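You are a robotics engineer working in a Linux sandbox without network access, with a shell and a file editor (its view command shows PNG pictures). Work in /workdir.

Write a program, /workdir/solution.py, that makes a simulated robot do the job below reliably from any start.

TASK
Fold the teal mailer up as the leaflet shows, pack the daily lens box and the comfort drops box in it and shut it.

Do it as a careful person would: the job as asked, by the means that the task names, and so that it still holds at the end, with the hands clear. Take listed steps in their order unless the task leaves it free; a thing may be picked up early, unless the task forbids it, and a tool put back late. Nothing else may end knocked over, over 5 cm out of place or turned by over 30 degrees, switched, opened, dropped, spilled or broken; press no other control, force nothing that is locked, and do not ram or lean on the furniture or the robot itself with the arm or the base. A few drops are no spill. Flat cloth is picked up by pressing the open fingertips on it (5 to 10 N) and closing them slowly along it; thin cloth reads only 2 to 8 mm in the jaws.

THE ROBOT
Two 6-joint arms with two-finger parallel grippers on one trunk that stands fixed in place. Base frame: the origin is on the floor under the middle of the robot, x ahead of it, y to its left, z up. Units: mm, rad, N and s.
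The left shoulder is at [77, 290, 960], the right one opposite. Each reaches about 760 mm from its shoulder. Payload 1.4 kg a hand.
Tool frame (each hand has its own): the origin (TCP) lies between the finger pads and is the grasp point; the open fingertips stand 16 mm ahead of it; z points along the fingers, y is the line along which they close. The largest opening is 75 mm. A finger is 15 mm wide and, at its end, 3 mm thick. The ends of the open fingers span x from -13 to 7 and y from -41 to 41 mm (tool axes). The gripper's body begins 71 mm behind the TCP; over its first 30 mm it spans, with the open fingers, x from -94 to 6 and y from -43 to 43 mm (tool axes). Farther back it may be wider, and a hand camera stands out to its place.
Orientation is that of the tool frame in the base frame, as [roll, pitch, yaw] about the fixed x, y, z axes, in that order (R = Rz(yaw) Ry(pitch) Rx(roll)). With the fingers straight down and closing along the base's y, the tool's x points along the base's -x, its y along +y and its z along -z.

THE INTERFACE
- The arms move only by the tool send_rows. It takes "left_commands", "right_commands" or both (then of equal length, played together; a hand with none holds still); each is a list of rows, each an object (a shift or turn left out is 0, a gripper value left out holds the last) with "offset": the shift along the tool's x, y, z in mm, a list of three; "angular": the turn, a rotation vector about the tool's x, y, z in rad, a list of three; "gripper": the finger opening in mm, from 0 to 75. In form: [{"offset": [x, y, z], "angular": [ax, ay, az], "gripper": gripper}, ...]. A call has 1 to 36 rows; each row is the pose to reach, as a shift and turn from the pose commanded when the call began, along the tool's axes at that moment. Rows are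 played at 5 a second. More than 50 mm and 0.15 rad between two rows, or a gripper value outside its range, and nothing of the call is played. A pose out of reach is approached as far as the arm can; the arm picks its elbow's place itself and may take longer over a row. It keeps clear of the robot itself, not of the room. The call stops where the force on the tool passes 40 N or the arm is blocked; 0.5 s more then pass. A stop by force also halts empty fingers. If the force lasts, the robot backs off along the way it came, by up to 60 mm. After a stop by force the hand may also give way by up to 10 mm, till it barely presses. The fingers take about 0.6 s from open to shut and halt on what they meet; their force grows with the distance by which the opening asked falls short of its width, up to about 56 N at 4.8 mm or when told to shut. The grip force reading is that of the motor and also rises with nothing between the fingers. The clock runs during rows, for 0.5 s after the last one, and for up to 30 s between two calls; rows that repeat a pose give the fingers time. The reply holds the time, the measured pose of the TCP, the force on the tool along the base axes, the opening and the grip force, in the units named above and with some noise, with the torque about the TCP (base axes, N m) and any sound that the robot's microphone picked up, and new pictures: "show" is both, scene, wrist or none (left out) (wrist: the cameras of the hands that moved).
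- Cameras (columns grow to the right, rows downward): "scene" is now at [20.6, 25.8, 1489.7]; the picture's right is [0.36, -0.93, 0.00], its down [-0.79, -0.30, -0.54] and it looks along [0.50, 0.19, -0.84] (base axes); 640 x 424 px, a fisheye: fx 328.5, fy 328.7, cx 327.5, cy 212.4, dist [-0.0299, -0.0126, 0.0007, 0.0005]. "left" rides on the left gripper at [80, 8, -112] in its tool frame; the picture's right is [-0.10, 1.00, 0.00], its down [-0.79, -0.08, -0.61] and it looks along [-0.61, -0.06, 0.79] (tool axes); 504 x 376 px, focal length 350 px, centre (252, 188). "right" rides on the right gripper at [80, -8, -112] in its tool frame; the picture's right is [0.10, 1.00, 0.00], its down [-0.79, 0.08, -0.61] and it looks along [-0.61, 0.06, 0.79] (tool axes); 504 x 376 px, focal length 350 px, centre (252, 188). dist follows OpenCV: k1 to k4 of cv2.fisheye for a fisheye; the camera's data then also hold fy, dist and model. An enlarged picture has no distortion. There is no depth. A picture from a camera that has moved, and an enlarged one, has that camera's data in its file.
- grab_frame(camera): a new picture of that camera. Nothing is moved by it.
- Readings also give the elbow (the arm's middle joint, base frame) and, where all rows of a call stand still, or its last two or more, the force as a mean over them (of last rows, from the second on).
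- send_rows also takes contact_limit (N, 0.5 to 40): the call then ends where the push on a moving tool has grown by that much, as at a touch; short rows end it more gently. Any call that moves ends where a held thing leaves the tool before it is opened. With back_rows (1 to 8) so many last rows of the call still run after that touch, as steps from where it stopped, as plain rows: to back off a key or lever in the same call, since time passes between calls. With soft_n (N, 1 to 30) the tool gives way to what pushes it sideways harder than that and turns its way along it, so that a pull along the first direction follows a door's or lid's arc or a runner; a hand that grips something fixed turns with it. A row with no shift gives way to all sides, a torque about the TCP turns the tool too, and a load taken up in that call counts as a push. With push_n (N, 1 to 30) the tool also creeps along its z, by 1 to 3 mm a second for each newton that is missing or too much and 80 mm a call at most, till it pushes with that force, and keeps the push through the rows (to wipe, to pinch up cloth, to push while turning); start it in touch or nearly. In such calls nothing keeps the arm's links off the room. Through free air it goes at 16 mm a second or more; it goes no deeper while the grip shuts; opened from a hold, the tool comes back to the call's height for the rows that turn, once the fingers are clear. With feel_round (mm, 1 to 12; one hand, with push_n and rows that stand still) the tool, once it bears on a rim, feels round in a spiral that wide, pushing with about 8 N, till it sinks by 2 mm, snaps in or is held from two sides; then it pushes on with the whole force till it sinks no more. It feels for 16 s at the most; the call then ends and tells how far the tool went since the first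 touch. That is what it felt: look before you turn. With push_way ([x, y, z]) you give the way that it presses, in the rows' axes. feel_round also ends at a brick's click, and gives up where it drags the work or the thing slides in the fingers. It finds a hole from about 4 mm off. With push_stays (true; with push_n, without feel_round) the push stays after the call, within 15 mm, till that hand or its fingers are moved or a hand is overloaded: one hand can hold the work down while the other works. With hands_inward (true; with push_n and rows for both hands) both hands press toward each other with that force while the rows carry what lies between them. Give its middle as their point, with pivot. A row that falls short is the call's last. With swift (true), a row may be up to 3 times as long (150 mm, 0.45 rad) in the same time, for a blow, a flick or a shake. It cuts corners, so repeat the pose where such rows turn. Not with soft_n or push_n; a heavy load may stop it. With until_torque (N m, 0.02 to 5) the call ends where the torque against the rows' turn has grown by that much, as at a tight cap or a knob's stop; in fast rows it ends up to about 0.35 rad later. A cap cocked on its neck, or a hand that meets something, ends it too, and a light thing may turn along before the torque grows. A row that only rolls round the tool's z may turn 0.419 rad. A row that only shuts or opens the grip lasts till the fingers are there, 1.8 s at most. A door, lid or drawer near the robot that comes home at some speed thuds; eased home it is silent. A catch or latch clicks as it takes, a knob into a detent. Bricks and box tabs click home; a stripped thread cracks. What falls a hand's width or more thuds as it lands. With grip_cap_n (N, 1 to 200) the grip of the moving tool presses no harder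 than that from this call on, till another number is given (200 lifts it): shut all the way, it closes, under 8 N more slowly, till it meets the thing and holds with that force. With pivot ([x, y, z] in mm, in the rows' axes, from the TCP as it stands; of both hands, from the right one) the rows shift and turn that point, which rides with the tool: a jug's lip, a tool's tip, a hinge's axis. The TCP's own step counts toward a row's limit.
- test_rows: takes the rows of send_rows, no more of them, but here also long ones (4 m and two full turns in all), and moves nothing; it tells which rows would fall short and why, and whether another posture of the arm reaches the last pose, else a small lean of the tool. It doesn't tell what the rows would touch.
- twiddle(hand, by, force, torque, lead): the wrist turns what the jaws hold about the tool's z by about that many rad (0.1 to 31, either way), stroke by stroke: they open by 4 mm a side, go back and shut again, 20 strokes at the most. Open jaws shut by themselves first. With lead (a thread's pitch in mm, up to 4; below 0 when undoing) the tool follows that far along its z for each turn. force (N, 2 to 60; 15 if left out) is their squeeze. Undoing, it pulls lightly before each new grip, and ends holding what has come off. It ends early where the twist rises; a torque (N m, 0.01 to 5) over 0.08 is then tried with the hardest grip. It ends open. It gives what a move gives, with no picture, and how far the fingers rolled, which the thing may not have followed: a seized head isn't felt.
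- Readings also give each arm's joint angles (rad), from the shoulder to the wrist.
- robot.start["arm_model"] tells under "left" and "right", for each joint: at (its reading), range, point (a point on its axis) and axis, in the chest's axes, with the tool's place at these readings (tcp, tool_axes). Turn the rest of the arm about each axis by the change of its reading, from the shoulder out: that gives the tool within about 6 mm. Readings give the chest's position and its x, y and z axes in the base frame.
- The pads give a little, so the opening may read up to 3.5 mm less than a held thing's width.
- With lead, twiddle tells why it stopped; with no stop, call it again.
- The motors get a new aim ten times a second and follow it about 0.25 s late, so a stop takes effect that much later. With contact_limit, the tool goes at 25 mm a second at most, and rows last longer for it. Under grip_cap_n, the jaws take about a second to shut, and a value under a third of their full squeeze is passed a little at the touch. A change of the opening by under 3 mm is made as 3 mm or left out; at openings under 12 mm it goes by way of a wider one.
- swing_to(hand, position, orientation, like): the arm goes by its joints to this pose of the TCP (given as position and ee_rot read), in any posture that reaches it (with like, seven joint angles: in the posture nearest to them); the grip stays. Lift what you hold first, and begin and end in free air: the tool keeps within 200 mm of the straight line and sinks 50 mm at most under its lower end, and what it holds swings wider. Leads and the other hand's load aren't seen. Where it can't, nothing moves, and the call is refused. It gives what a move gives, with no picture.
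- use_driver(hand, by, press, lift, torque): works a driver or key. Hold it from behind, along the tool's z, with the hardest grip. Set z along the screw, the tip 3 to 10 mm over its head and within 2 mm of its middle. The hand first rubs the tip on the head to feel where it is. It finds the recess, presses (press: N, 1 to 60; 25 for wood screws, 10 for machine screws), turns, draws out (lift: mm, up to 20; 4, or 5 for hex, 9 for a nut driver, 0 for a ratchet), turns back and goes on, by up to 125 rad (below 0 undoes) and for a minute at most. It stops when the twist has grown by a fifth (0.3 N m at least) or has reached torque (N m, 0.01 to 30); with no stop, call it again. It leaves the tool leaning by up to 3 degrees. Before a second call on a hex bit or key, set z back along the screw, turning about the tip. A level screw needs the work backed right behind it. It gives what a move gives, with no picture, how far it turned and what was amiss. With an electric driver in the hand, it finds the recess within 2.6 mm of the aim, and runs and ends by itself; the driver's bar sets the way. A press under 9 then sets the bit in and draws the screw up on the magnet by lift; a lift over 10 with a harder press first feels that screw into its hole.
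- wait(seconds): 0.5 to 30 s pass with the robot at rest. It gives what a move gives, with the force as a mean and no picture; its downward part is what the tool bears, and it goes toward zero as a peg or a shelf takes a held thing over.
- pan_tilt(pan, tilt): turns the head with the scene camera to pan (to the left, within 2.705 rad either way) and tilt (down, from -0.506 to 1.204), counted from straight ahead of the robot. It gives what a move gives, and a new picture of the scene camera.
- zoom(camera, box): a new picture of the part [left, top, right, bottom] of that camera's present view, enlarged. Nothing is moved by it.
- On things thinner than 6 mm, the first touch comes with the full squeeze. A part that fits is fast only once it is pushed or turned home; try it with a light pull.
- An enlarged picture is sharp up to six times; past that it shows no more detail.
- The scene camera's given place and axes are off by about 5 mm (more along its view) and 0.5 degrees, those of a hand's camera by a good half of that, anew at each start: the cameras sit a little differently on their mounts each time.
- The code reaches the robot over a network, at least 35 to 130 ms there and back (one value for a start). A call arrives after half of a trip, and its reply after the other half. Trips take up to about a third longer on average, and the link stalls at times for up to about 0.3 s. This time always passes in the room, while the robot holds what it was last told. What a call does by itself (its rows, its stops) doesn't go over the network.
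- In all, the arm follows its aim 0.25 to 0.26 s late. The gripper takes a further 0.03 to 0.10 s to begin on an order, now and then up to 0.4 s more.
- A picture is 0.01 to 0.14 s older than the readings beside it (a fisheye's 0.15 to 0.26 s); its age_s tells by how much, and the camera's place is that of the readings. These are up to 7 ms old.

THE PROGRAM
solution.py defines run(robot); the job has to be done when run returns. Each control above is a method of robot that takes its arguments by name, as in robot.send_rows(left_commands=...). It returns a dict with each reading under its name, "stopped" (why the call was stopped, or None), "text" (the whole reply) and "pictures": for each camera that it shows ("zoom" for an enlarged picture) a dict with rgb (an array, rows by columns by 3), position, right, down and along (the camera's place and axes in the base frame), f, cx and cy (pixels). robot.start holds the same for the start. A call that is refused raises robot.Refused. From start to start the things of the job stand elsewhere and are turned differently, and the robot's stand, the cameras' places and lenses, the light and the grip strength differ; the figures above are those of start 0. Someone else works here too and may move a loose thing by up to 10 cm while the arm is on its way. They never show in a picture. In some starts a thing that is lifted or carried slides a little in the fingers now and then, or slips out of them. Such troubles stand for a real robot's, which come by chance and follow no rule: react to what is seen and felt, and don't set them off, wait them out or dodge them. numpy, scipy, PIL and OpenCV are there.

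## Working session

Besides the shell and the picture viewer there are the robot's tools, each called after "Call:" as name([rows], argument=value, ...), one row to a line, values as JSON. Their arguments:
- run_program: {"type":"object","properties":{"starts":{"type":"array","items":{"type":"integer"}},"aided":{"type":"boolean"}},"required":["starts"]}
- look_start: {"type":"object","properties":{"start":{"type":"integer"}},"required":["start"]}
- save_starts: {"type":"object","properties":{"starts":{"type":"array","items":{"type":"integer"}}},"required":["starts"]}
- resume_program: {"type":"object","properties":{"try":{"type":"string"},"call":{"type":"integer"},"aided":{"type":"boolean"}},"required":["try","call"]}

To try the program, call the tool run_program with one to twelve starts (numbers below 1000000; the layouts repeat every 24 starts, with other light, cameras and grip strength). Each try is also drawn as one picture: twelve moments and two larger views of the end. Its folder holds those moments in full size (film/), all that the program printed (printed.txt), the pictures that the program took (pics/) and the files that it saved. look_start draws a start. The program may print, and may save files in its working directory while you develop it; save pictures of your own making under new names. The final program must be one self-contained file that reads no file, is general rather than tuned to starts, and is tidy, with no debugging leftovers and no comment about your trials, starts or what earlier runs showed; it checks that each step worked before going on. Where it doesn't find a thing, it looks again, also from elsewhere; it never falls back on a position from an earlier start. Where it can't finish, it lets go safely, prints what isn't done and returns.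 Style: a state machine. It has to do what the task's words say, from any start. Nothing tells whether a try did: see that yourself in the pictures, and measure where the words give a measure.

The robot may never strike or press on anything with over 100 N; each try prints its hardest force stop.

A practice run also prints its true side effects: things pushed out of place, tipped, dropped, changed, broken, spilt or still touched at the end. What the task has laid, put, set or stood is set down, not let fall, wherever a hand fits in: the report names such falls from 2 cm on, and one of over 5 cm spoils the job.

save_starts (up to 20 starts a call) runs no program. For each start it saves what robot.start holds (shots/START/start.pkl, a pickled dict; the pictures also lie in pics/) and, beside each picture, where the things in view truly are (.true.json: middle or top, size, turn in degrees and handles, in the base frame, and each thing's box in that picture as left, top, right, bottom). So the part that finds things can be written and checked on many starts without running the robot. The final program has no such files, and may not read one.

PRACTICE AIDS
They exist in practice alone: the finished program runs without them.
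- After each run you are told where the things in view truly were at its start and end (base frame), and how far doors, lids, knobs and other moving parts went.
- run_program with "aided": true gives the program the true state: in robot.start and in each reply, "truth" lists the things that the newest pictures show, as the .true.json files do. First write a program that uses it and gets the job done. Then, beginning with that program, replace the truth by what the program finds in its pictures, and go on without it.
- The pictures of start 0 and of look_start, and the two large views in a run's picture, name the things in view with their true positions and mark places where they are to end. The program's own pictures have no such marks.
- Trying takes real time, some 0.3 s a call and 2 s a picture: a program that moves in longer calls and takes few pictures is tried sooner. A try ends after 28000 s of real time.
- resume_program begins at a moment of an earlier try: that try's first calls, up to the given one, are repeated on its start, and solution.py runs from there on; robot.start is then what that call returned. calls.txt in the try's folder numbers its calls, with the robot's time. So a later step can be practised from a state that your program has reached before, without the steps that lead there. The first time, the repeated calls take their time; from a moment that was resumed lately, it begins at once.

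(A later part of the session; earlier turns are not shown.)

```bash
cd /workdir && cat src/00_head.py src/20_blank.py src/70_machine.py; cat dev/mk.sh dev/lg.py
```

```text
"""Folds the teal mailer, packs the lens box and the drops box in it and shuts it.

Units are mm, N and s; the angles of creases and of leaning tools are in degrees.
The mailer's own frame has its origin on the table under the middle of its base,
u toward the lid, v to the left and z up.
"""
from collections import Counter, namedtuple
from contextlib import suppress
from functools import partial
from itertools import product as combinations

import cv2
import numpy as np
from scipy.optimize import least_squares
from scipy.spatial.transform import Rotation

X, Y, Z = np.eye(3)
MIRROR = np.diag([1.0, -1.0, 1.0])
TABLE = 740.0


class Trouble(Exception):
    """A step could not be carried out as planned."""


# ---------------------------------------------------------------- geometry

def unit(v):
    return np.asarray(v, float) / np.linalg.norm(v)


def cross(a, b):
    return np.array([a[1] * b[2] - a[2] * b[1], a[2] * b[0] - a[0] * b[2], a[0] * b[1] - a[1] * b[0]])


def sind(degrees):
    return np.sin(np.radians(degrees))


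def cosd(degrees):
    return np.cos(np.radians(degrees))


def rotation(vector):
    return cv2.Rodrigues(np.asarray(vector, float))[0]


def rotation_vector(matrix):
    return Rotation.from_matrix(matrix).as_rotvec()


def turn(axis, degrees):
    return rotation(np.asarray(axis, float) * np.radians(degrees))


def pointing(fingers, closing):
    """Tool axes with the fingers along one direction, closing as nearly as can be along another."""
    z = unit(fingers)
    y = unit(closing - z * (z @ closing))
    return np.column_stack([cross(y, z), y, z])


def leaning(toward, tilt, camera):
    """Tool axes for fingers that point down, tilted toward one bearing, with the camera at another."""
    return turn([sind(toward), -cosd(toward), 0], tilt) @ turn(Z, camera) @ np.diag([1.0, -1.0, -1.0])


def steps(start, end, step):
    return np.linspace(start, end, int(np.ceil(abs(end - start) / step)) + 1)


def pairs(items):
    return zip(items, items[1:])


def between(start, end, step):
    """Tuples of numbers from start to end, none of which changes by more than a step at a time."""
    return np.linspace(start, end, int(np.abs(np.subtract(end, start)).max() / step) + 2)


class Pose(namedtuple('Pose', 'p R')):
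    """A place and its axes."""

    def at(self, *point):
        return self.p + self.R @ np.ravel(point)

    def map(self, points):
        return self.p + points @ self.R.T

    def local(self, points):
        return (points - self.p) @ self.R

    def then(self, other):
        return Pose(self.at(other.p), self.R @ other.R)

    def inverted(self):
        return Pose(-self.p @ self.R, self.R.T)

    def shifted(self, by):
        return Pose(self.p + by, self.R)

    def toward(self, other, share):
        swing = rotation_vector(self.R.T @ other.R)
        return Pose(self.p + share * (other.p - self.p), self.R @ rotation(share * swing))

    def gap(self, other):
        """Distance in mm and angle in rad to another pose."""
        return np.linalg.norm(other.p - self.p), np.linalg.norm(rotation_vector(self.R.T @ other.R))

    def mirrored(self, side):
        return self if side > 0 else Pose(MIRROR @ self.p, MIRROR @ self.R @ MIRROR)


ORIGIN = Pose(np.zeros(3), np.eye(3))


def flat(x, y, yaw, z=0.0):
    return Pose(np.array([x, y, z]), turn(Z, yaw))


def on_table(x, y, yaw):
    return flat(x, y, yaw, TABLE)


def yaw_of(pose):
    return np.degrees(np.arctan2(pose.R[1, 0], pose.R[0, 0]))


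def levelled(pose):
    return on_table(*pose.p[:2], yaw_of(pose))


# ---------------------------------------------------------------- the mailer

CARD = 3.0
Panel = namedtuple('Panel', 'parent pivot axis outline')


def arc(u, v, radius, start, end):
    return [(u + radius * cosd(a), v + radius * sind(a)) for a in np.linspace(start, end, 6)]


def oblong(u0, u1, v0, v1):
    return [(u0, v0), (u1, v0), (u1, v1), (u0, v1)]


def die_cut():
    """The panels of the flat blank, parents first. A crease's angle grows as its panel folds up."""
    tuck = [(219.5, -72.5), *arc(257.5, -52.5, 20, -90, 0), *arc(257.5, 52.5, 20, 0, 90), (219.5, 72.5)]
    front = [(-54, -85), (-54, 85), (-117, 85), *arc(-117, 0, 11, 90, -90), (-117, -85)]
    ear = np.array([(57.2, 85), (114.8, 85), (112.6, 110), (98.4, 135), (60.5, 135), (57.2, 131)])
    inner = [(-51.3, 158.4), (51.3, 158.4), (47.8, 219.3), (-47.8, 219.3)]
    wing = [(120, 76.5), (214, 76.5), (195.8, 131.1), (162.8, 131.1), (142, 116), (131, 106), (125, 97), (122, 88)]
    panels = {'base': (None, (0, 0), Z, oblong(-54, 54, -88, 88)),
              'front': ('base', (-54, 0), Y, front),
              'back': ('base', (54, 0), -Y, oblong(54, 117.5, -85, 85)),
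              'lid': ('back', (117.5, 0), -Y, oblong(117.5, 219.5, -76.5, 76.5)),
              'tuck': ('lid', (219.5, 0), -Y, tuck)}
    for side in (1, -1):
        for name, parent, v, outline in (('front ear', 'front', 85, ear * [-1, 1]), ('back ear', 'back', 85, ear),
                                         ('outer', 'base', 88, oblong(-55, 55, 88, 151.4)),
                                         ('top', ('outer', side), 151.4, oblong(-51, 51, 151.4, 158.4)),
                                         ('inner', ('top', side), 158.4, inner), ('wing', 'lid', 76.5, wing)):
            panels[name, side] = (parent, (0, side * v), side * X, np.array(outline) * [1, side])
    return {name: Panel(parent, np.array([*pivot, CARD / 2]), axis, np.array(outline, float))
            for name, (parent, pivot, axis, outline) in panels.items()}


PANELS = die_cut()


class Mailer:
    """Where the mailer is and how far each crease is folded."""

    def __init__(self, pose, angles=None):
        self.pose = pose
        self.angles = {name: 0.0 for name in PANELS if name != 'base'}
        self.angles.update(angles or {})

    def folded(self, angles):
        return Mailer(self.pose, {**self.angles, **angles})

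    def nudged(self, change, creases=()):
        """The mailer shifted (mm), turned about its origin (degrees) and with some creases folded further."""
        pose = Pose(self.pose.p + change[:3], rotation(np.radians(change[3:6])) @ self.pose.R)
        return Mailer(pose, {**self.angles, **{name: self.angles[name] + by for name, by in zip(creases, change[6:])}})

    def frames(self):
        """For each panel, the pose that takes places on the flat blank to where they are now."""
        frames = {'base': self.pose}
        for name, angle in self.angles.items():
            panel = PANELS[name]
            axes = turn(panel.axis, angle)
            frames[name] = frames[panel.parent].then(Pose(panel.pivot - axes @ panel.pivot, axes))
        return frames

    def corners(self):
        return np.vstack([frame.map(np.insert(PANELS[name].outline, 2, 0, axis=1)) for name, frame in self.frames().items()])

    def blocks(self):
        """The panels as blocks: the pose of the middle and the half sizes."""
        blocks = []
        for name, frame in self.frames().items():
            low, high = PANELS[name].outline.min(0), PANELS[name].outline.max(0)
            blocks.append((Pose(frame.at(*(low + high) / 2, CARD / 2), frame.R), [*(high - low) / 2, CARD / 2]))
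        return blocks




# ---------------------------------------------------------------- the state machine

TRIES_A_STEP, MISHAPS_IN_A_ROW = 4, 6

# A step that lasts is not gone back to once it has been seen to be done.
Step = namedtuple('Step', 'name done work lasts', defaults=(True,))


def steps_of(job):
    """The steps in their order, each with whether the latest look shows it to be done."""
    yield Step('survey the table', job.bench is not None, job.survey)
    angles, sides = job.mailer.angles, {1: 'left', -1: 'right'}
    for product in PRODUCTS if len(job.latched) < 2 else ():
        yield Step(f'lay the {product.name} aside', not job.in_the_way(product, job.lying[product]), partial(job.move_aside, product), False)
    yield Step('raise the back wall', angles['back'] > 30, job.raise_back_wall)
    yield Step('bring the mailer within reach', job.near(job.bench, *BENCH_TOLERANCES) or angles['lid'] > 20, job.bring_to_bench, False)
    yield Step('raise the front wall', angles['front'] > 30, job.raise_front_wall)
    yield Step('fold the front wall up', angles['front'] > 76, job.crease_front_wall)
    yield Step('fold the back wall up', angles['back'] > 72, job.crease_back_wall)
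    for side, name in sides.items():
        yield Step(f'fold the {name} ears in', min(angles['front ear', side], angles['back ear', side]) > EAR_FOLDED,
                   partial(job.crease_ears, side))
    for side, name in sides.items():
        yield Step(f'roll the {name} side wall in', side in job.latched, partial(job.roll_side_wall, side))
    yield Step('bend the lid back', angles['lid'] < -6, job.open_lid)
    for product in PRODUCTS:
        yield Step(f'pack the {product.name}', product in job.packed, partial(job.pack, product))
    for side, name in sides.items():
        yield Step(f'bend the {name} wing in', angles['wing', side] > 74, partial(job.crease_wing, side))
    yield Step('bend the tuck', angles['tuck'] > 42, job.crease_tuck)
    yield Step('shut the lid', angles['lid'] > 85, job.shut_lid)


class Machine:
    """Looks, chooses the first step that is not done, carries it out, and looks again. Each state returns the next."""

    def __init__(self, job):
        self.job, self.step, self.passed, self.tries, self.mishaps = job, None, set(), Counter(), 0

    def choose(self):
        for self.step in steps_of(self.job):
            if not self.step.done and self.step.name not in self.passed:
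                self.tries[self.step.name] += 1
                return self.work if self.tries[self.step.name] <= TRIES_A_STEP else self.give_up
            if self.step.lasts:
                self.passed.add(self.step.name)
        print('Done: the mailer is folded, packed and shut.')
        return None

    def work(self):
        print('Step:', self.step.name)
        self.step.work()
        self.mishaps = 0
        return self.inspect

    def inspect(self):
        self.job.take_stock()
        return self.choose

    def recover(self):
        self.job.back_off()
        if self.job.bench is None:
            return self.choose
        self.job.look()
        return self.inspect

    def give_up(self):
        with suppress(Trouble, self.job.rig.robot.Refused):
            self.job.back_off()
            self.job.park()
        print('Not done:', self.step.name, 'and what comes after it.')

    def run(self):
        state = self.choose
        while state:
            try:
                state = state()
            except (Trouble, self.job.rig.robot.Refused) as trouble:
                print('Trouble:', trouble)
                self.mishaps += 1
                state = self.recover if self.mishaps < MISHAPS_IN_A_ROW else self.give_up


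def run(robot):
    Machine(Job(robot)).run()
#!/bin/bash
# usage: mk.sh  (overrides on stdin)
cd /workdir; cat > dev/work.py; cat src/[0-8]*.py dev/aid.py dev/work.py > solution.py; python3 -m py_compile solution.py; python3 -m pyflakes <(cat src/[0-8]*.py) 2>/dev/null | head
import sys,re
# lg.py run [from] [to] : compact log; plain looks are left out
L=open(f'/workdir/runs/{sys.argv[1]}/log.txt').read().splitlines(); a=sys.argv[2] if len(sys.argv)>2 else ''; b=sys.argv[3] if len(sys.argv)>3 else None
on=False; last=None; at=''
for l in L:
    if l[:1]=='@': at=l; continue
    if a in l: on=True
    if on and b and b in l: print(at,l); break
    l=re.sub(' +',' ',l).replace('[ ','[').strip()
    if l[:5]=='Step:': l=at+' '+l[6:].upper()
    if 'look' in l[:14]:
        l=re.sub(r' [lr] e\[.*','',l); m=re.search(r'q([\d.]+) M\((\S+),(\S+)\) y(\S+)(?: err\((\S+),(\S+)\) (\S+) t(\d+))?',l); v=[float(x or 0) for x in m.groups()]
        bad=[w for w in l[m.end():].split() if '/' in w and abs(eval(w.split('=')[1].replace('/','-(')+')'))>5]
        same=last and v[0]>0.72 and max(abs(v[i]-last[i]) for i in (1,2,4,5))<2.5 and abs(v[6])<1.2 and v[7]<2 and bad_last==[w.split('=')[0] for w in bad]
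        if same: continue
        last=v; bad_last=[w.split('=')[0] for w in bad]; l=l[:m.end()]+' '+' '.join(bad)
    if on: print(l[:230])
```

```bash
cd /workdir && cat src/62_close.py; cat dev/aid.py
```

```text
    # ------------------------------------------------------------ packing

    def inside_lid(self, side, angle, push=0.0):
        """The hand of that side with its fingertips against the inner face of the lid."""
        spot, inward = outer_face('lid', {'back': 90, 'lid': angle}, 200, 35)
        axes = leaning(*(np.interp(angle, [-45, -20, 0], row) for row in ([-30, -25, -21], [55, 61, 70], [160, 158, 155])))
        return self.on_side(Way(touching(spot + CARD * inward, axes, -inward), 0, -inward * push), side)

    def open_lid(self):
        """Bends the lid back, out of the wrists' way."""
        side = self.roomier_side(lambda side: [self.inside_lid(side, angle).pose for angle in (14, -42)])
        rig, worker, holder = self.rig, self.hands[side], self.hands[-side]
        self.hold_front(holder)
        self.travel(worker, self.inside_lid(side, 14).pose, 0)
        self.expect({'lid': -16})
        rig.strive(worker, [self.inside_lid(side, angle, np.clip(-angle / 4, 0, 3)) for angle in steps(7, -42, 7)], 6, stride=3)
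        self.note('opened')
        rig.wait(3)
        rig.ease(worker, [self.inside_lid(side, angle) for angle in steps(-42, 0, 7)])
        self.park(worker)
        self.let_go_front(holder)

    def in_the_way(self, product, pose):
        """Whether a product that lies there would hinder the blank or the hands."""
        corners = pose.map(np.array(list(combinations((-0.5, 0.5), (-0.5, 0.5), [0]))) * product.size)
        near = np.linalg.norm(corners - self.mailer.pose.p, axis=1).min() < 250 and not self.latched
        return near or np.abs(self.bench.local(corners)[:, 1]).min() < 335

    def under_hand(self, hand, product, expected, tolerance):
        """Where the hand's camera shows a product that should lie there."""
        seen = find_product(product, self.eyes.from_hand(hand), expected.p[2])
        if seen is None or np.dot(seen.gap(expected), [1, 100]) > tolerance:
            raise Trouble(f'the {product.name} is not where it was')
        return seen

    def pick_up(self, product):
        """Takes a product by its long sides, looking as the hand comes down. Returns the hand, and its pose on the product."""
        rig, lying = self.rig, self.find(product)
        hand = self.hands[1 if lying.p[1] > self.bench.p[1] else -1]
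        grasp = max((GRASP, flat(0, 0, 180).then(GRASP)),
                    key=lambda grasp: joint_margin(hand.side, lying.then(grasp).shifted(Z * 70)))
        self.hover(hand, lying.then(grasp), 75, 70)
        lying = self.under_hand(hand, product, lying, 30)
        rig.move(hand, lying.then(grasp).shifted(Z * 26), pace=15)
        rig.settle(hand)
        lying = self.lying[product] = self.under_hand(hand, product, lying, 15)
        rig.follow({hand: [Way(lying.then(grasp))]}, pace=3, contact_limit=11)
        if hand.pose().p[2] > lying.then(grasp).p[2] + 7:
            raise Trouble('the fingers came down on something')
        self.under_hand(hand, product, lying, 12)
        self.carried = (hand, [lying.then(grasp).shifted(Z * height) for height in (20, 0)])
        rig.set_grip(hand, 0, newtons=10)
        rig.wait(1)
        self.check_grip(product)
        return hand, grasp

    def check_grip(self, product):
        self.note('grip', product)
        if abs(self.carried[0].width + 1.5 - product.size[1]) > 6:
            self.carried = None
            raise Trouble(f'the {product.name} is not between the fingers')

    def carry(self, product, poses):
        hand, way_back = self.carried
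        for pose in poses:
            self.rig.move(hand, pose, pace=25)
            self.check_grip(product)
            way_back.insert(0, pose)

    def set_down(self, product, pose, rise):
        rig, hand = self.rig, self.carried[0]
        rig.move(hand, pose.shifted(Z * 8), pace=15)
        rig.settle(hand)
        rig.move(hand, pose, pace=4, hold=1)
        self.note('down')
        self.carried = None
        rig.set_grip(hand, product.size[1] + 9)
        self.lift(hand, by=Z * rise)

    def move_aside(self, product):
        """Lays a product on the nearest free spot that is out of the way."""
        hand, grasp = self.pick_up(product)
        clutter, lying = stacked(self.clutter), self.lying[product]
        spots = [on_table(x, self.bench.p[1] + hand.side * v, 0 if grasp is GRASP else 180)
                 for x, v in combinations(steps(self.edge.p[0] + 80, 440, 20), (385, 405, 425, 445))]
        spots = [spot for spot in spots if not self.in_the_way(product, spot)
                 and distances(clutter, spot.map(np.outer((-40, 0, 40), X))).min() > 55]
        if not spots:
            raise Trouble(f'there is no room for the {product.name}')
        spot = min(spots, key=lambda spot: np.linalg.norm(spot.p - [350, lying.p[1], TABLE]))
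        self.carry(product, [pose.then(grasp).shifted(Z * 16) for pose in (lying, spot)])
        self.lying[product] = spot
        self.set_down(product, spot.then(grasp), 35)

    def floor(self):
        """How high over the table the next product is to lie in the mailer."""
        return CARD + sum(product.size[2] for product in self.packed)

    def pack(self, product):
        """Sets a product down in the mailer, on those that are in it."""
        hand, _ = self.pick_up(product)

        def at(u, v, z, yaw=-90):
            return self.mailer.pose.then(flat(u, v * hand.side, yaw * hand.side, z)).then(GRASP)

        self.carry(product, [hand.aim.pose.shifted(Z * 16), at(-5, 215, 16, 0), at(-5, 190, 85), at(4, 0, 85)])
        self.rig.settle(hand)
        self.confirm()
        self.note('over', hand.name)
        self.set_down(product, at(4, 0, self.floor()), 80 - self.floor())

    def lies_inside(self, product):
        seen = find_product(product, self.eyes.from_head(self.mailer.pose.at(0, 0, self.floor()), 110), TABLE + self.floor())
        return seen is not None and (np.abs(self.mailer.pose.local(seen.p))[:2] < (28, 32)).all()

    # ------------------------------------------------------------ wings and tuck

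    def behind_wing(self, side, angle, push=0.0):
        """The hand of that side with its fingertips against the outer face of a wing."""
        axes = leaning(*(np.interp(angle, [-30, 0, 40, 80, 115, 150], row) for row in WING_LEANS))
        spot, inward = outer_face(('wing', 1), {'back': 90, 'lid': self.mailer.angles['lid'], ('wing', 1): max(angle, 0)}, 176, 114)
        return self.on_side(Way(touching(spot + min(angle, 0) * 0.7 * inward, axes, inward), 0, inward * push), side)

    def crease_wing(self, side):
        """Folds a wing far in, so that it springs back to about square."""
        rig, worker, holder = self.rig, self.hands[side], self.hands[-side]
        self.hold_front(holder)
        start = self.behind_wing(side, -30).pose
        self.travel(worker, start.shifted(self.way(0, 30 * side, 5)), 0)
        rig.move(worker, start, pace=15)
        self.expect({('wing', side): 85})
        rig.go({worker: [self.behind_wing(side, angle, np.clip(angle / 6, 0, 3)) for angle in steps(-30, 20, 8)]})
        rig.strive(worker, [self.behind_wing(side, angle, 4) for angle in steps(28, 152, 8)], 9, stride=3)
        self.note('over')
        rig.wait(6)
        rig.ease(worker, [self.behind_wing(side, angle) for angle in steps(150, 60, 8)])
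        self.lift(worker, by=self.way(-5, 30 * side, 10))
        self.let_go_front(holder)

    def astride_tuck(self, side, lid, tuck):
        """The hand of that side with a corner of the tuck between its fingers."""
        frame = Mailer(ORIGIN, {'back': 90, 'lid': lid, 'tuck': tuck}).frames()['tuck']
        return self.placed(frame.then(placing(np.array([250, 48, CARD / 2]), pointing([-sind(32), -cosd(32), 0], Z))), side)

    def crease_tuck(self):
        """Pinches the tuck and bends it in, then draws the lid upright by it."""
        side = self.roomier_side(lambda side: [self.astride_tuck(side, self.mailer.angles['lid'], 0)])
        rig, worker, holder = self.rig, self.hands[side], self.hands[-side]
        self.hold_front(holder)
        lid, first = self.mailer.angles['lid'], self.mailer.angles['tuck']
        pose = self.astride_tuck(side, lid, first)
        self.travel(worker, pose.shifted(self.way(0, 36 * side, 0)), 45)
        rig.move(worker, pose, pace=15)
        self.pinch(worker)
        self.expect({'lid': -5, 'tuck': 55})
        rig.strive(worker, [Way(self.astride_tuck(side, *angles)) for angles in between((lid, first), (-25, 102), 8)[1:]], 6, stride=4)
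        self.note('bent')
        rig.wait(2)
        rig.strive(worker, [Way(self.astride_tuck(side, -25 + 31 * share, 102 - 40 * share)) for share in steps(0.2, 1, 0.2)], 6, stride=3)
        self.note('up')
        rig.wait(5)
        rig.ease(worker, [Way(self.astride_tuck(side, 6 - 12 * share, 62 - 7 * share)) for share in steps(0, 1, 0.25)])
        rig.set_grip(worker, 40)
        self.lift(worker, by=self.way(0, 45 * side, 0))
        self.let_go_front(holder)

    # ------------------------------------------------------------ shutting

    def astride_corner(self, side, lid, tuck, reach, push=0.0):
        """The hand of that side with one fingertip on the tuck, so far from its crease, and the other on or over the lid."""
        angles = {'back': 90, 'lid': lid, 'tuck': tuck}
        on_tuck, on_lid = outer_face('tuck', angles, 219.5 + reach, -15)[0], outer_face('lid', angles, 117.5 + LID_REACH, -15)[0]
        span = on_lid - on_tuck
        tilt, grip = max(np.degrees(np.arctan2(span[2], span[0])), -6), np.linalg.norm(span)
        push = push * np.array([np.interp(lid, [30, 60], [-0.5, 1.5]), 0, -3.5])
        return self.on_side(Way(placing(on_tuck, across_lid(tilt), (7, -grip / 2, 16)), grip, push), side)

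    def on_lid(self, side, lid, tilt, grip):
        """The hand of that side with its far fingertip on the lid."""
        spot, inward = outer_face('lid', {'back': 90, 'lid': lid}, 117.5 + LID_REACH, -15)
        return self.on_side(Way(placing(spot, across_lid(tilt), (7, grip / 2, 16)), grip, 3 * inward), side)

    def behind_back_wall(self, side, push=0.0):
        """The hand of that side with its fingertips behind the back wall."""
        return self.on_side(Way(touching(np.array([55.5, 15, 50]), leaning(-97, 68, 180), -X), 0, -X * push), side)

    def shut_lid(self):
        """Swings the lid down with its tuck bent far enough to pass inside the front wall, and presses it home."""
        side = 1 if self.mailer.pose.p[1] > 0 else -1
        rig, worker, helper = self.rig, self.hands[side], self.hands[-side]
        lid, tuck = self.mailer.angles['lid'], self.mailer.angles['tuck']
        start, stop = self.astride_corner(side, lid, tuck, 25), self.behind_back_wall(-side).pose
        self.travel(helper, stop.shifted(self.way(25, -40 * side, 10)), 0)
        self.hover(worker, start.pose, start.grip)
        self.confirm()
        rig.go({helper: [Way(stop.shifted(self.way(8, 0, 0))), Way(stop.shifted(self.way(1, 0, 0)))]}, pace=12)
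        rig.move(worker, start.pose.shifted(Z * 5), pace=12)
        rig.settle(worker, helper)
        self.expect({'lid': 40, 'tuck': 57})
        for a, b in pairs([(lid, tuck, 25), *((max(angle, lid + 2 + 2 * i), *rest) for i, (angle, *rest) in enumerate(LID_WAY))]):
            corners = between(a, b, 4)
            rig.strive(worker, [self.astride_corner(side, *corner, min((corner[0] - lid) / 12, 1)) for corner in corners], 8,
                       helper=[self.behind_back_wall(-side, np.interp(corner[0], [43, 58], [0, 1])) for corner in corners])
            self.note('%d,%d' % b[:2])
        rig.go({worker: [self.on_lid(side, *corner) for corner in ((68, 32, 38), (70, 18, 46), (72, 8, 54))],
                helper: [Way(stop)]}, pace=4)
        self.note('in')
        rig.strive(worker, [self.on_lid(side, angle, 8, 54) for angle in steps(74, 92, 3)], 12)
        self.note('pressed')
        rig.wait(12)
        self.former = {}
        self.expect({'lid': 91, 'tuck': 88})
        self.lift(worker, by=self.way(-10, 30 * side, 110))
        self.lift(helper, by=self.way(25, -40 * side, 10))
# ======== dev harness
import pickle, traceback, json
np.set_printoptions(precision=1, suppress=True, linewidth=200)
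CAL0={-1:([-8.1,-13.0,6.0,-23.8,-14.4,30.2],[-3.5,2.2,2.3,-6.9,-3.1,0.4]),1:([14.7,-6.8,2.9,-30.1,40.4,42.7],[0.7,0.1,-0.7,-3.7,-3.6,-1.8])}
def tname(n):
    n=n[12:]
    for w,s in (('left ',1),('right ',-1)):
        if n.startswith(w): return ({'outer wall':'outer','inner wall':'inner','wall top':'top','lid wing':'wing'}.get(n[len(w):],n[len(w):]),s)
    return {'front wall':'front','back wall':'back','tuck flap':'tuck'}.get(n,n)
def short(k): return k if isinstance(k,str) else 'LR'[k[1]<0]+''.join(w[0] for w in k[0].split())
def things(t): return (t.get('things',[]) if isinstance(t,dict) else t) or []
def pix(c,P):
    d=np.asarray(P,float)-c['position']; x,y,z=d@c['right'],d@c['down'],d@c['along']
    if c.get('model')=='fisheye':
        r=np.hypot(x,y)+1e-9; t=np.arctan2(r,z); k=c['dist']; td=t*(1+k[0]*t**2+k[1]*t**4+k[2]*t**6+k[3]*t**8)
        return np.array([c['cx']+c['f']*td*x/r,c['cy']+c['fy']*td*y/r])
    return np.array([c['cx']+c['f']*x/z,c['cy']+c['f']*y/z])
def tpose(truth):
    t=[t for t in truth if t['name']=='teal mailer']
    if not t: return None,None
    t=t[0]; return Pose(np.array([*t['centre'][:2],740.]),turn(Z,(t['yaw']+180)%180-90)),t
PRODS=[]; DIGITS=0; QUIET=[]
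def tline(truth):
    p,t=tpose(truth); s='' if t is None else 'M(%d,%d,%d) y%d t%d '%(*t['centre'],(t['yaw']+180)%180-90,t['tilt'])
    return s+' '.join(sorted('%s=%.*f'%(short(tname(t['name'])),DIGITS,t['now']) for t in truth if 'now' in t and abs(t['now'])>1.5 and not any(w in t['name'] for w in QUIET)))+''.join(' %s(%d,%d,%d) y%d t%d'%(t['name'][:5],*t['centre'],t['yaw'],t['tilt']) for t in truth if t['name'][:5] in PRODS)
LOG=[]; OUT=[]
def say(*a):
    OUT.append(' '.join(map(str,a)))
_print=print
def print(*a):
    say(*a)
    if a[0] in('Trouble:','Not done:') or str(a[0]).startswith('Done'): _print(str(OUT[-1])[:160])
class Wrap:
    def __init__(s,r,n=0): s.r=r; s.start=r.start; s.Refused=r.Refused; s.n=n; s.last=None
    def __getattr__(s,k):
        f=getattr(s.r,k)
        def g(**kw):
            s.n+=1; r=f(**kw)
            if k in('zoom','grab_frame'): s.last=(list(r['pictures'].values())[0],things(r.get('truth')))
            return r
        return g
def plain(x):
    if isinstance(x,Product): return ('#prod',x.name)
    if isinstance(x,Pose): return ('#pose',x.p,x.R)
    if isinstance(x,Way): return ('#way',plain(x.pose),x.grip,x.push)
    if isinstance(x,Mailer): return ('#mailer',plain(x.pose),dict(x.angles))
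    if isinstance(x,Hand): return ('#hand',x.side)
    if isinstance(x,dict): return {plain(k):plain(v) for k,v in x.items()}
    if isinstance(x,(list,tuple)): return type(x)(map(plain,x))
    return x.copy() if isinstance(x,np.ndarray) else x
def rich(x,hands=None):
    if isinstance(x,tuple) and x and isinstance(x[0],str) and x[0][:1]=='#':
        k=x[0]
        return {p.name:p for p in PRODUCTS}[x[1]] if k=='#prod' else Pose(*x[1:]) if k=='#pose' else Way(rich(x[1]),*x[2:]) if k=='#way' else hands[x[1]] if k=='#hand' else Mailer(rich(x[1]),x[2])
    if isinstance(x,dict): return {rich(k,hands):rich(v,hands) for k,v in x.items()}
    if isinstance(x,(list,tuple)): return type(x)(rich(v,hands) for v in x)
    return x
def now(t): return {tname(x['name']):x['now'] for x in t if 'now' in x and x['name'].startswith('teal')}
def sm(m,free): return 'M(%.0f,%.0f) y%.1f '%(*m.pose.p[:2],yaw_of(m.pose))+' '.join('%s=%.0f'%(short(k),m.angles[k]) for k in free)
NOTES=True
class Dev(Job):
    def state(s):
        return plain(dict(job={k:v for k,v in vars(s).items() if k not in('rig','eyes','hands','robot')},hands={k:dict(vars(h)) for k,h in s.hands.items()},fix=s.eyes.fix,scene={k:(np.zeros(v.shape,bool) if k=='rgb' else v) for k,v in s.eyes.scene.items()} if not LOG else None,call=s.rig.robot.n,clock=s.rig.reply.get('clock')))
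    def keep(s,tag,**k):
        pic,t=s.rig.robot.last or (None,[])
        if pic is not None and not isinstance(pic['rgb'],bytes): pic=dict(pic,rgb=cv2.imencode('.jpg',pic['rgb'][...,::-1],[cv2.IMWRITE_JPEG_QUALITY,96,cv2.IMWRITE_JPEG_SAMPLING_FACTOR,cv2.IMWRITE_JPEG_SAMPLING_FACTOR_444])[1].tobytes())
        LOG.append(dict(tag=tag,pic=pic,truth=t,state=s.state(),**plain(k))); return t
    def hl(s):
        return ' '.join('%s e%s F%s w%.1f'%(h.name[0],np.round(h.pose().at(TIP)-h.aim.pose.at(TIP)).astype(int),np.round(h.force).astype(int),h.width)+('' if not h.aim.push.any() else ' P%s'%np.round(h.aim.push).astype(int)) for h in s.hands.values() if np.linalg.norm(h.aim.pose.p-PARKED.mirrored(h.side).p)>20)
    def note(s,tag,cam=None):
        if not NOTES: return
        if tag in('down','pinched'): return say('  .',tag,s.hl())
        if tag=='grip':
            h=s.carried[0]; P=h.pose().then(GRASP.inverted()); pic=s.eyes.from_hand(h); r=_fp(cam,pic,P.p[2]); t=[t for t in s.keep('grip',cam=pic.pose,level=P.p[2]) if t['name']==cam.name]
            return say('  [%d] grip'%(len(LOG)-1),'none' if r is None else '%s y%.0f'%(np.round(P.local(r.p)[:2],1),yaw_of(P.inverted().then(r))),'true %s t%d'%(np.round(P.local(np.array(t[0]['centre']))).astype(int),t[0]['tilt']) if t else '',s.hl())
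        if cam: s.rig.robot.grab_frame(camera=cam)
        else: s.eyes.from_head(s.mailer.pose.at(20,0,50),200)
        t=s.keep(tag); say('  [%d] %s:'%(len(LOG)-1,tag),tline(t),'|',s.hl())
    def sightings(s,leeway):
        for i,(m,q) in enumerate(Job.sightings(s,leeway)):
            t=s.keep('look',seen=m,share=q,leeway=leeway); T,tt=tpose(t); a=now(t)
            say('  [%d] look%s q%.2f'%(len(LOG)-1,i or '',q),'M(%.0f,%.0f) y%.0f'%(*m.pose.p[:2],yaw_of(m.pose)),'' if T is None else 'err(%.0f,%.0f) %.1f t%d'%(*(m.pose.p-T.p)[:2],yaw_of(m.pose)-yaw_of(T),tt['tilt']),
                ' '.join('%s=%.0f%s'%(short(k),m.angles[k],'/%.0f'%a[k] if k in a else '') for k in m.angles if k in s.free or abs(a.get(k,m.angles[k])-m.angles[k])>4),s.hl())
            yield m,q
_cal=Eyes.calibrate
def cal(s,bearings):
    D.keep('cal',bearings=[tuple(b) for b in bearings]); _cal(s,bearings); say('  cal',len(bearings),[np.round(h.offsets*1000).astype(int).tolist() for h in s.rig.hands.values()])
Eyes.calibrate=cal
_fp=find_product
def find_product(product,picture,level=TABLE):
    r=_fp(product,picture,level)
    if 'D' in globals():
        t=[t for t in D.keep('find',seen=r,cam=picture.pose,level=level) if t['name']==product.name]
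        was=D.lying.get(product)
        if r is None or was is None or r.gap(was)[0]>2.5: say('  [%d] find'%(len(LOG)-1),product.name[:5],'none' if r is None else '(%.0f,%.0f) y%.0f'%(*r.p[:2],yaw_of(r)),'true (%d,%d,%d) y%d t%d'%(*t[0]['centre'],t[0]['yaw'],t[0]['tilt']) if t else '')
    return r
_take=Rig.take
def take(s,reply):
    t=[l[:150] for l in reply.get('text','').split('\n') if l.startswith('heard')]
    if t: say('  SOUND',t)
    if reply.get('stopped'): say('  STOP',reply['stopped'][:70])
    return _take(s,reply)
Rig.take=take
class DevMachine(Machine):
    stop=None
    def choose(s):
        s.job.keep('choose',passed=sorted(s.passed)); say('@%d [%d] t=%s'%(s.job.rig.robot.n,len(LOG)-1,s.job.rig.reply.get('clock'))); flush(False)
        r=Machine.choose(s)
        if s.step and s.stop and any(w in s.step.name for w in s.stop): return None
        return r
    def recover(s):
        say('  at',s.job.hl())
        if s.job.mailer: s.job.note('trouble')
        return Machine.recover(s)
    def work(s):
        try: return Machine.work(s)
        except Trouble as e: say('  from',[(f.name,f.lineno) for f in traceback.extract_tb(e.__traceback__)][2:6]); raise
def flush(all=True):
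    open('log.txt','w').write('\n'.join(OUT)+'\n')
    if all: pickle.dump(LOG,open('log.pkl','wb'))
def restore(robot,run,i):
    L=pickle.load(open('/workdir/runs/%s/log.pkl'%run,'rb')); st=L[i]['state']; w=Wrap(robot,st['call'])
    d=Dev.__new__(Dev); d.rig=r=Rig.__new__(Rig); d.eyes=e=Eyes.__new__(Eyes); r.robot=e.robot=w; e.rig=r; r.clicks=0; r.reply=robot.start
    r.left,r.right=Hand('left',1),Hand('right',-1); d.hands=r.hands={1:r.left,-1:r.right}
    for k,h in r.hands.items(): vars(h).update(rich(st['hands'][k]))
    PASSED[:]=L[i].get('passed',[]); vars(d).update(rich(st['job'],r.hands)); e.fix=rich(st['fix']); e.scene=L[0]['state']['scene']
    return d
import glob
PASSED=[]; RESUME=None; STOP=None
def work(d): m=DevMachine(d); m.stop=STOP; m.passed=set(PASSED); m.run()
def run(robot):
    global D
    D=d=restore(robot,*RESUME) if RESUME else Dev(Wrap(robot))
    try: work(d)
    except Exception as e:
        _print('ERR',[(f.name,f.lineno) for f in traceback.extract_tb(e.__traceback__)][1:],repr(e)[:500])
    finally: say('end t=%s'%d.rig.reply.get('clock')); flush()
```

```bash
cd /workdir && for s in 1 3 11; do echo == $s; python3 dev/lg.py 060_start$s 'roll the left' | head -32; done
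```

```text
== 1
@604 [76] t=545.1 ROLL THE LEFT SIDE WALL IN
. pinched r e[1 1 0] F[2 1 0] w2.2
[78] under: M(389,-49,804) y-1 t20 Lbe=85 Lfe=86 Rbe=87 Rfe=85 back=66 front=53 | l e[-3 0 0] F[3 1 -3] w0.0 r e[-3 -1 -2] F[1 0 -3] w2.2
[79] look q0.83 M(391,-49) y-1 err(-3,-4) -0.1 t0 Lo=0/14 Lt=0/7 Li=0/7
[80] 90: M(394,-45,742) y-1 t0 Lbe=86 Lfe=89 Li=5 Lo=84 Lt=5 Lw=4 Rbe=87 Rfe=85 back=66 front=87 | l e[1 2 0] F[-1 1 -1] w0.0 P[0 -1 -1] r e[-2 0 -1] F[-2 1 26] w2.2 P[0 0 -20]
[81] 180: M(394,-45,741) y-1 t0 Lbe=100 Lfe=92 Li=18 Lo=90 Lt=70 Lw=4 Rbe=87 Rfe=85 back=66 front=87 | l e[-1 4 -1] F[1 3 4] w46.5 P[0 -1 -3] r e[-2 0 -1] F[-2 0 26] w2.2 P[0 0 -20]
[82] look q0.92 M(391,-53) y-1 err(-3,-5) -0.4 t0 Lbe=87/101 Lt=80/72 Li=36/14
[83] look q0.93 M(391,-54) y-1 err(-3,-4) -0.1 t0 Lbe=87/101 Li=33/13
[84] 215: M(394,-50,741) y-1 t0 Lbe=88 Lfe=89 Li=67 Lo=87 Lt=60 Rbe=92 Rfe=86 back=66 front=91 | l e[-1 -1 -2] F[-1 -1 2] w43.9 P[1 1 -3] r e[15 0 11] F[-6 -3 34] w2.1 P[0 0 -14]
STOP stopped in row 5 (left hand): the held thing left the tool; the comman
[85] 250: M(395,-49,741) y-1 t0 Lbe=89 Lfe=89 Li=104 Lo=89 Lt=46 Rbe=91 Rfe=85 back=66 front=92 | l e[1 -2 2] F[-3 -1 8] w30.4 r e[14 1 10] F[-3 -2 35] w2.1 P[0 0 -14]
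[86] shut: M(395,-49,741) y-2 t0 Lbe=90 Lfe=90 Li=120 Lo=90 Lt=54 Rbe=91 Rfe=85 back=66 front=92 | l e[2 -1 4] F[-5 3 10] w12.0 r e[14 1 10] F[-2 -2 38] w2.1 P[0 0 -14]
[87] shut: M(396,-49,741) y-2 t0 Lbe=90 Lfe=90 Li=118 Lo=90 Lt=51 Rbe=91 Rfe=85 back=66 front=92 | l e[4 -3 6] F[-5 2 12] w16.2 r e[14 1 10] F[-3 -2 39] w2.1 P[0 0 -14]
STOP stopped in row 1 (right hand): the force on the tool passed its limit
from [('roll_side_wall', 1590), ('seat_tabs', 1551), ('move', 485), ('go', 482)]
Trouble: a move was stopped: stopped in row 1 (right hand): the force on the tool passed its limit at 42 N (the readings are from after the stop); the commanded pose is now the measured one
at l e[0 0 0] F[0 -2 1] w31.9 r e[0 0 0] F[-4 -1 21] w2.1
[88] trouble: M(396,-49,741) y-2 t0 Lbe=89 Lfe=90 Li=110 Lo=89 Lt=42 Rbe=91 Rfe=84 back=66 front=92 | l e[0 0 0] F[0 -2 1] w31.9 r e[0 0 0] F[-4 -1 21] w2.1
[89] look q0.93 M(393,-54) y-2 err(-3,-5) -0.5 t0 Lo=80/52 Lt=70/42 Li=33/69
[90] look q0.92 M(393,-54) y-2 err(-3,-5) -0.7 t0 Lt=74/42
@736 [93] t=642.3 ROLL THE LEFT SIDE WALL IN
[94] look q0.91 M(393,-54) y-2 err(-3,-5) -0.8 t0 Li=34/69
. pinched r e[1 0 1] F[-2 -1 0] w2.2
[95] under: M(392,-50,805) y-2 t20 Lbe=84 Lfe=86 Li=69 Lo=52 Lt=42 Rbe=87 Rfe=83 back=66 front=53 | l e[-2 0 -1] F[3 2 -2] w0.0 r e[-3 -1 0] F[2 0 -1] w2.2
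[96] look q0.89 M(395,-53) y-2 err(-3,-4) 0.2 t0 Lt=78/42 Li=28/69
[97] 90: M(398,-49,742) y-2 t0 Lbe=84 Lfe=86 Li=69 Lo=52 Lt=42 Lw=4 Rbe=87 Rfe=83 back=66 front=87 | l e[2 2 0] F[1 0 -2] w0.0 P[0 0 -1] r e[0 -1 -2] F[-2 0 24] w2.2 P[0 0 -20]
[98] 180: M(398,-49,742) y-2 t0 Lbe=84 Lfe=86 Li=69 Lo=48 Lt=42 Lw=4 Rbe=87 Rfe=83 back=66 front=87 | l e[0 1 -1] F[-2 2 1] w46.5 P[0 0 -1] r e[0 -1 -2] F[-2 0 25] w2.2 P[0 0 -20]
[99] look q0.94 M(396,-53) y-2 err(-3,-5) -0.1 t0 Lo=73/48 Lt=54/42 Li=31/69
[100] look q0.93 M(400,-54) y-3 err(-2,-5) 0.0 t1 Lt=55/42 Li=32/69
[101] 215: M(405,-51,741) y-5 t0 Lbe=110 Lfe=103 Li=69 Lo=45 Lt=53 Lw=4 Rbe=90 Rfe=84 back=68 front=91 | l e[19 -14 12] F[-2 5 14] w44.2 P[6 -9 -9] r e[16 -1 14] F[5 0 22] w2.1 P[0 0 -14]
[102] 250: M(406,-51,741) y-5 t0 Lbe=111 Lfe=107 Li=68 Lo=45 Lt=54 Lw=4 Rbe=89 Rfe=83 back=68 | l e[34 0 30] F[-2 5 18] w30.7 r e[16 -1 14] F[3 -2 21] w2.1 P[0 0 -14]
[103] shut: M(406,-51,741) y-6 t0 Lbe=96 Lfe=86 Li=65 Lo=38 Lt=57 Lw=4 Rbe=89 Rfe=83 back=67 | l e[41 -8 40] F[-6 4 23] w1.7 r e[17 -1 14] F[2 -2 22] w2.1 P[0 0 -14]
== 3
@658 [88] t=639.4 ROLL THE LEFT SIDE WALL IN
. pinched r e[1 -1 0] F[-3 -1 1] w2.1
[90] under: M(409,-51,809) y0 t17 Lbe=88 Lfe=87 Rbe=88 Rfe=86 back=66 front=56 | l e[-1 0 1] F[2 0 -1] w0.0 r e[-1 -1 0] F[2 2 -1] w2.1
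[91] look q0.84 M(400,-49) y0 err(-16,4) 0.2 t0 Lo=0/13 Lt=0/8 Li=0/7
[92] 90: M(416,-53,742) y0 t0 Lbe=88 Lfe=89 Li=4 Lo=86 Lt=5 Lw=4 Rbe=88 Rfe=86 back=66 front=86 | l e[1 1 0] F[1 0 -1] w0.0 P[0 0 0] r e[3 -2 1] F[0 1 24] w2.1 P[0 0 -20]
[93] 180: M(416,-53,741) y0 t0 Lbe=100 Lfe=97 Li=32 Lo=91 Lt=68 Lw=4 Rbe=88 Rfe=86 back=66 front=86 | l e[0 5 0] F[-4 4 10] w46.9 P[0 0 -5] r e[3 -2 1] F[-1 1 24] w2.1 P[0 0 -20]
[94] look q0.92 M(401,-51) y1 err(-16,3) -0.4 t0 Lfe=88/102 Lbe=90/100 Lo=71/91 Lt=53/67
[95] look q0.91 M(401,-51) y1 err(-16,3) -0.1 t0 Lfe=88/101 Lbe=90/99 Lo=68/91 Lt=53/66 Li=30/36
[96] 215: M(417,-54,741) y1 t0 Lbe=88 Lfe=89 Li=77 Lo=88 Lt=57 Rbe=91 Rfe=86 back=66 front=87 | l e[-4 0 -3] F[1 -1 2] w44.1 P[1 1 -3] r e[15 5 12] F[-4 -2 27] w2.1 P[0 0 -14]
STOP stopped in row 5 (left hand): the held thing left the tool; the comman
STOP stopped in row 4 (right hand): the force on the tool passed its limit
from [('roll_side_wall', 1588), ('ease', 506), ('go', 482)]
Trouble: a move was stopped: stopped in row 4 (right hand): the force on the tool passed its limit at 45 N (the readings are from after the stop); the commanded pose is now the measured one
at l e[0 0 0] F[-2 2 0] w30.1 r e[0 0 0] F[-7 -5 26] w2.1
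[97] trouble: M(422,-53,742) y-2 t0 Lbe=89 Lfe=89 Li=108 Lo=89 Lt=43 Rbe=89 Rfe=84 back=66 front=87 | l e[0 0 0] F[-2 2 0] w30.1 r e[0 0 0] F[-7 -5 26] w2.1
[98] look q0.97 M(392,-47) y1 err(-16,3) 0.5 t0 Lo=68/52 Lt=53/38 Li=30/61
[99] look q0.90 M(392,-47) y1 err(-16,3) 0.2 t0 Lt=64/38 Li=32/61
@775 [102] t=735.6 ROLL THE LEFT SIDE WALL IN
[103] look q0.88 M(392,-47) y1 err(-16,3) 0.2 t0 Li=32/61
. pinched r e[0 0 0] F[-1 0 0] w2.1
[104] under: M(405,-49,807) y1 t18 Lbe=88 Lfe=87 Li=61 Lo=52 Lt=38 Rbe=88 Rfe=84 back=65 front=55 | l e[-2 0 -1] F[2 0 -2] w0.0 r e[-1 1 -1] F[3 1 -1] w2.1
[105] look q0.86 M(396,-48) y1 err(-16,2) 0.1 t0 Lt=63/38 Li=33/61
[106] 90: M(412,-50,742) y1 t0 Lbe=88 Lfe=87 Li=61 Lo=52 Lt=38 Lw=4 Rbe=88 Rfe=84 back=65 front=86 | l e[2 1 0] F[-3 2 1] w0.0 P[1 0 -1] r e[1 0 -2] F[-1 0 26] w2.1 P[0 0 -20]
[107] 180: M(412,-50,742) y1 t0 Lbe=88 Lfe=87 Li=70 Lo=52 Lt=44 Lw=4 Rbe=88 Rfe=84 back=65 front=86 | l e[-2 2 -2] F[-1 1 0] w44.4 P[1 0 -1] r e[1 0 -2] F[-1 0 25] w2.1 P[0 0 -20]
[108] look q0.95 M(397,-47) y1 err(-16,3) -0.2 t0 Lo=71/53 Lt=56/44 Li=30/71
[109] look q0.91 M(398,-46) y2 err(-16,3) 1.0 t0 Lt=59/44 Li=31/70
[110] 215: M(414,-50,741) y1 t0 Lbe=58 Lfe=87 Li=52 Lo=22 Lt=66 Rbe=90 Rfe=84 back=67 | l e[-9 28 -3] F[-8 15 21] w44.4 P[3 -9 -10] r e[15 6 11] F[-1 -2 26] w2.1 P[0 0 -14]
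[111] 250: M(425,-49,741) y-5 t0 Lbe=90 Lfe=87 Li=-27 Lo=22 Lt=150 Rbe=87 Rfe=80 back=67 | l e[3 24 11] F[-17 3 33] w33.6 r e[17 2 12] F[0 -5 23] w2.1 P[0 0 -14]
STOP stopped in row 3 (left hand): the force on the tool passed its limit a
from [('roll_side_wall', 1590), ('seat_tabs', 1552), ('set_grip', 509), ('go', 482)]
Trouble: a move was stopped: stopped in row 3 (left hand): the force on the tool passed its limit at 40 N (the readings are from after the stop); the commanded pose is now the measured one
at l e[0 0 0] F[-7 -1 13] w28.7 r e[0 0 0] F[-2 -2 12] w2.1
== 11
@673 [96] t=596.9 ROLL THE LEFT SIDE WALL IN
[97] look q0.97 M(397,47) y0 err(1,6) 1.3 t0 Rw=0/12
. pinched r e[1 0 0] F[0 1 0] w2.0
[98] under: M(391,39,808) y-1 t16 Lbe=86 Lfe=87 Rbe=83 Rfe=87 Rw=12 back=67 front=57 | l e[-1 0 -1] F[1 2 -2] w0.0 r e[-3 -2 -1] F[2 2 -1] w2.0
[99] look q0.80 M(396,47) y-0 err(1,7) 0.7 t0 Lo=0/12 Lt=0/7 Li=0/6
[100] 90: M(395,40,742) y-1 t0 Lbe=87 Lfe=89 Li=5 Lo=85 Lt=5 Rbe=83 Rfe=87 back=67 front=86 | l e[1 1 0] F[-1 2 -2] w0.0 P[1 -1 -1] r e[-2 -3 -3] F[-1 0 28] w2.0 P[0 0 -20]
[101] 180: M(395,40,741) y-1 t0 Lbe=99 Lfe=93 Li=32 Lo=90 Lt=67 Rbe=83 Rfe=87 back=67 front=86 | l e[-1 1 -2] F[-1 3 4] w47.0 P[0 -1 -4] r e[-2 -3 -3] F[-2 -2 28] w2.0 P[0 0 -20]
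[102] look q0.82 M(396,47) y-0 err(1,7) 1.0 t0 Lbe=87/100 Lo=115/90 Lt=59/68
[103] look q0.77 M(396,47) y0 err(1,7) 1.2 t0 Lbe=87/100 Lo=112/90 Lt=57/68 Rbe=84/91 Rw=0/12
[104] 215: M(395,40,741) y-1 t0 Lbe=88 Lfe=89 Li=74 Lo=88 Lt=56 Rbe=91 Rfe=88 Rw=12 back=68 front=91 | l e[0 0 -1] F[-1 0 2] w43.2 P[1 1 -4] r e[13 1 10] F[-6 -5 35] w2.0 P[0 0 -14]
[105] 250: M(398,41,741) y-2 t0 Lbe=89 Lfe=89 Li=103 Lo=89 Lt=47 Rbe=90 Rfe=86 Rw=12 back=68 front=91 | l e[1 -3 4] F[-11 2 19] w31.6 r e[14 1 10] F[-4 -3 33] w2.0 P[0 0 -14]
[106] shut: M(400,42,741) y-3 t0 Lbe=90 Lfe=90 Li=125 Lo=90 Lt=54 Rbe=90 Rfe=85 Rw=12 back=68 front=91 | l e[6 0 5] F[-8 5 15] w8.4 r e[14 1 10] F[-4 -4 33] w2.0 P[0 0 -14]
[107] pressed: M(400,42,741) y-3 t0 Lbe=89 Lfe=89 Li=109 Lo=89 Lt=41 Rbe=89 Rfe=84 Rw=12 back=68 front=90 | l e[3 -11 6] F[-12 1 32] w32.5 P[0 0 -8] r e[15 2 10] F[-2 -2 30] w2.0 P[0 0 -14]
STOP stopped in row 7 (left hand): the held thing left the tool; the comman
[108] look q0.90 M(381,49) y4 err(2,6) 0.4 t0 Lt=64/39 Li=45/70
@810 [111] t=699.7 ROLL THE LEFT SIDE WALL IN
[112] look q0.89 M(381,49) y4 err(2,6) 0.4 t0 Li=46/70 Rw=0/12
. pinched r e[-1 0 0] F[2 1 0] w2.3
[113] under: M(377,41,808) y4 t16 Lbe=84 Lfe=87 Li=70 Lo=52 Lt=39 Rbe=83 Rfe=87 Rw=12 back=68 front=56 | l e[-2 1 0] F[3 3 -2] w0.0 r e[-1 -2 -1] F[3 2 -1] w2.3
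[114] look q0.87 M(382,49) y4 err(2,6) 1.0 t0 Lt=63/39 Li=46/70
[115] 90: M(380,43,742) y3 t0 Lbe=84 Lfe=87 Li=70 Lo=52 Lt=39 Rbe=83 Rfe=87 back=67 front=86 | l e[0 1 -1] F[3 0 -1] w0.0 P[1 0 -2] r e[1 -2 -2] F[-1 1 24] w2.3 P[0 0 -20]
[116] 180: M(380,43,742) y3 t0 Lbe=84 Lfe=87 Li=70 Lo=48 Lt=39 Rbe=83 Rfe=87 back=67 front=86 | l e[0 0 -1] F[-1 0 1] w46.7 P[1 0 -2] r e[1 -2 -2] F[-1 0 24] w2.3 P[0 0 -20]
[117] look q0.88 M(383,51) y4 err(1,7) 0.4 t0 Lfe=75/87 Lo=71/48 Lt=56/39 Li=30/70
[118] look q0.15 M(362,56) y4 err(-24,9) 1.8 t0 front=71/86 back=87/93 Lfe=75/87 Lo=67/45 Lt=48/40 Li=26/72
[119] look1 q0.03 M(351,46) y30 err(-35,-1) 28.4 t0 front=78/86 Lfe=75/87 Lo=89/45 Lt=58/40 Li=30/72
from [('roll_side_wall', 1585), ('look', 1113), ('sight', 1109)]
Trouble: the mailer cannot be made out
at l e[1 -1 -1] F[0 1 0] w46.7 P[1 0 -2] r e[-1 3 0] F[0 0 19] w2.6 P[0 0 -14]
[120] trouble: M(386,47,742) y2 t0 Lbe=88 Lfe=87 Li=72 Lo=45 Lt=40 Rbe=88 Rfe=88 back=93 front=86 | l e[1 -1 -1] F[0 1 0] w46.7 P[1 0 -2] r e[-1 3 0] F[0 0 19] w2.6 P[0 0 -14]
[121] look q0.39 M(369,50) y6 err(-13,5) 0.8 t0 front=77/85 Lfe=79/87 Lo=71/45 Lt=56/39 Li=31/70 Rw=0/12
[122] look1 q0.26 M(358,50) y6 err(-24,5) 1.4 t0 front=72/85 back=73/81 Lfe=76/87 Lo=60/45 Lt=51/39 Li=29/70 Rw=0/12
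Trouble: the mailer cannot be made out
```

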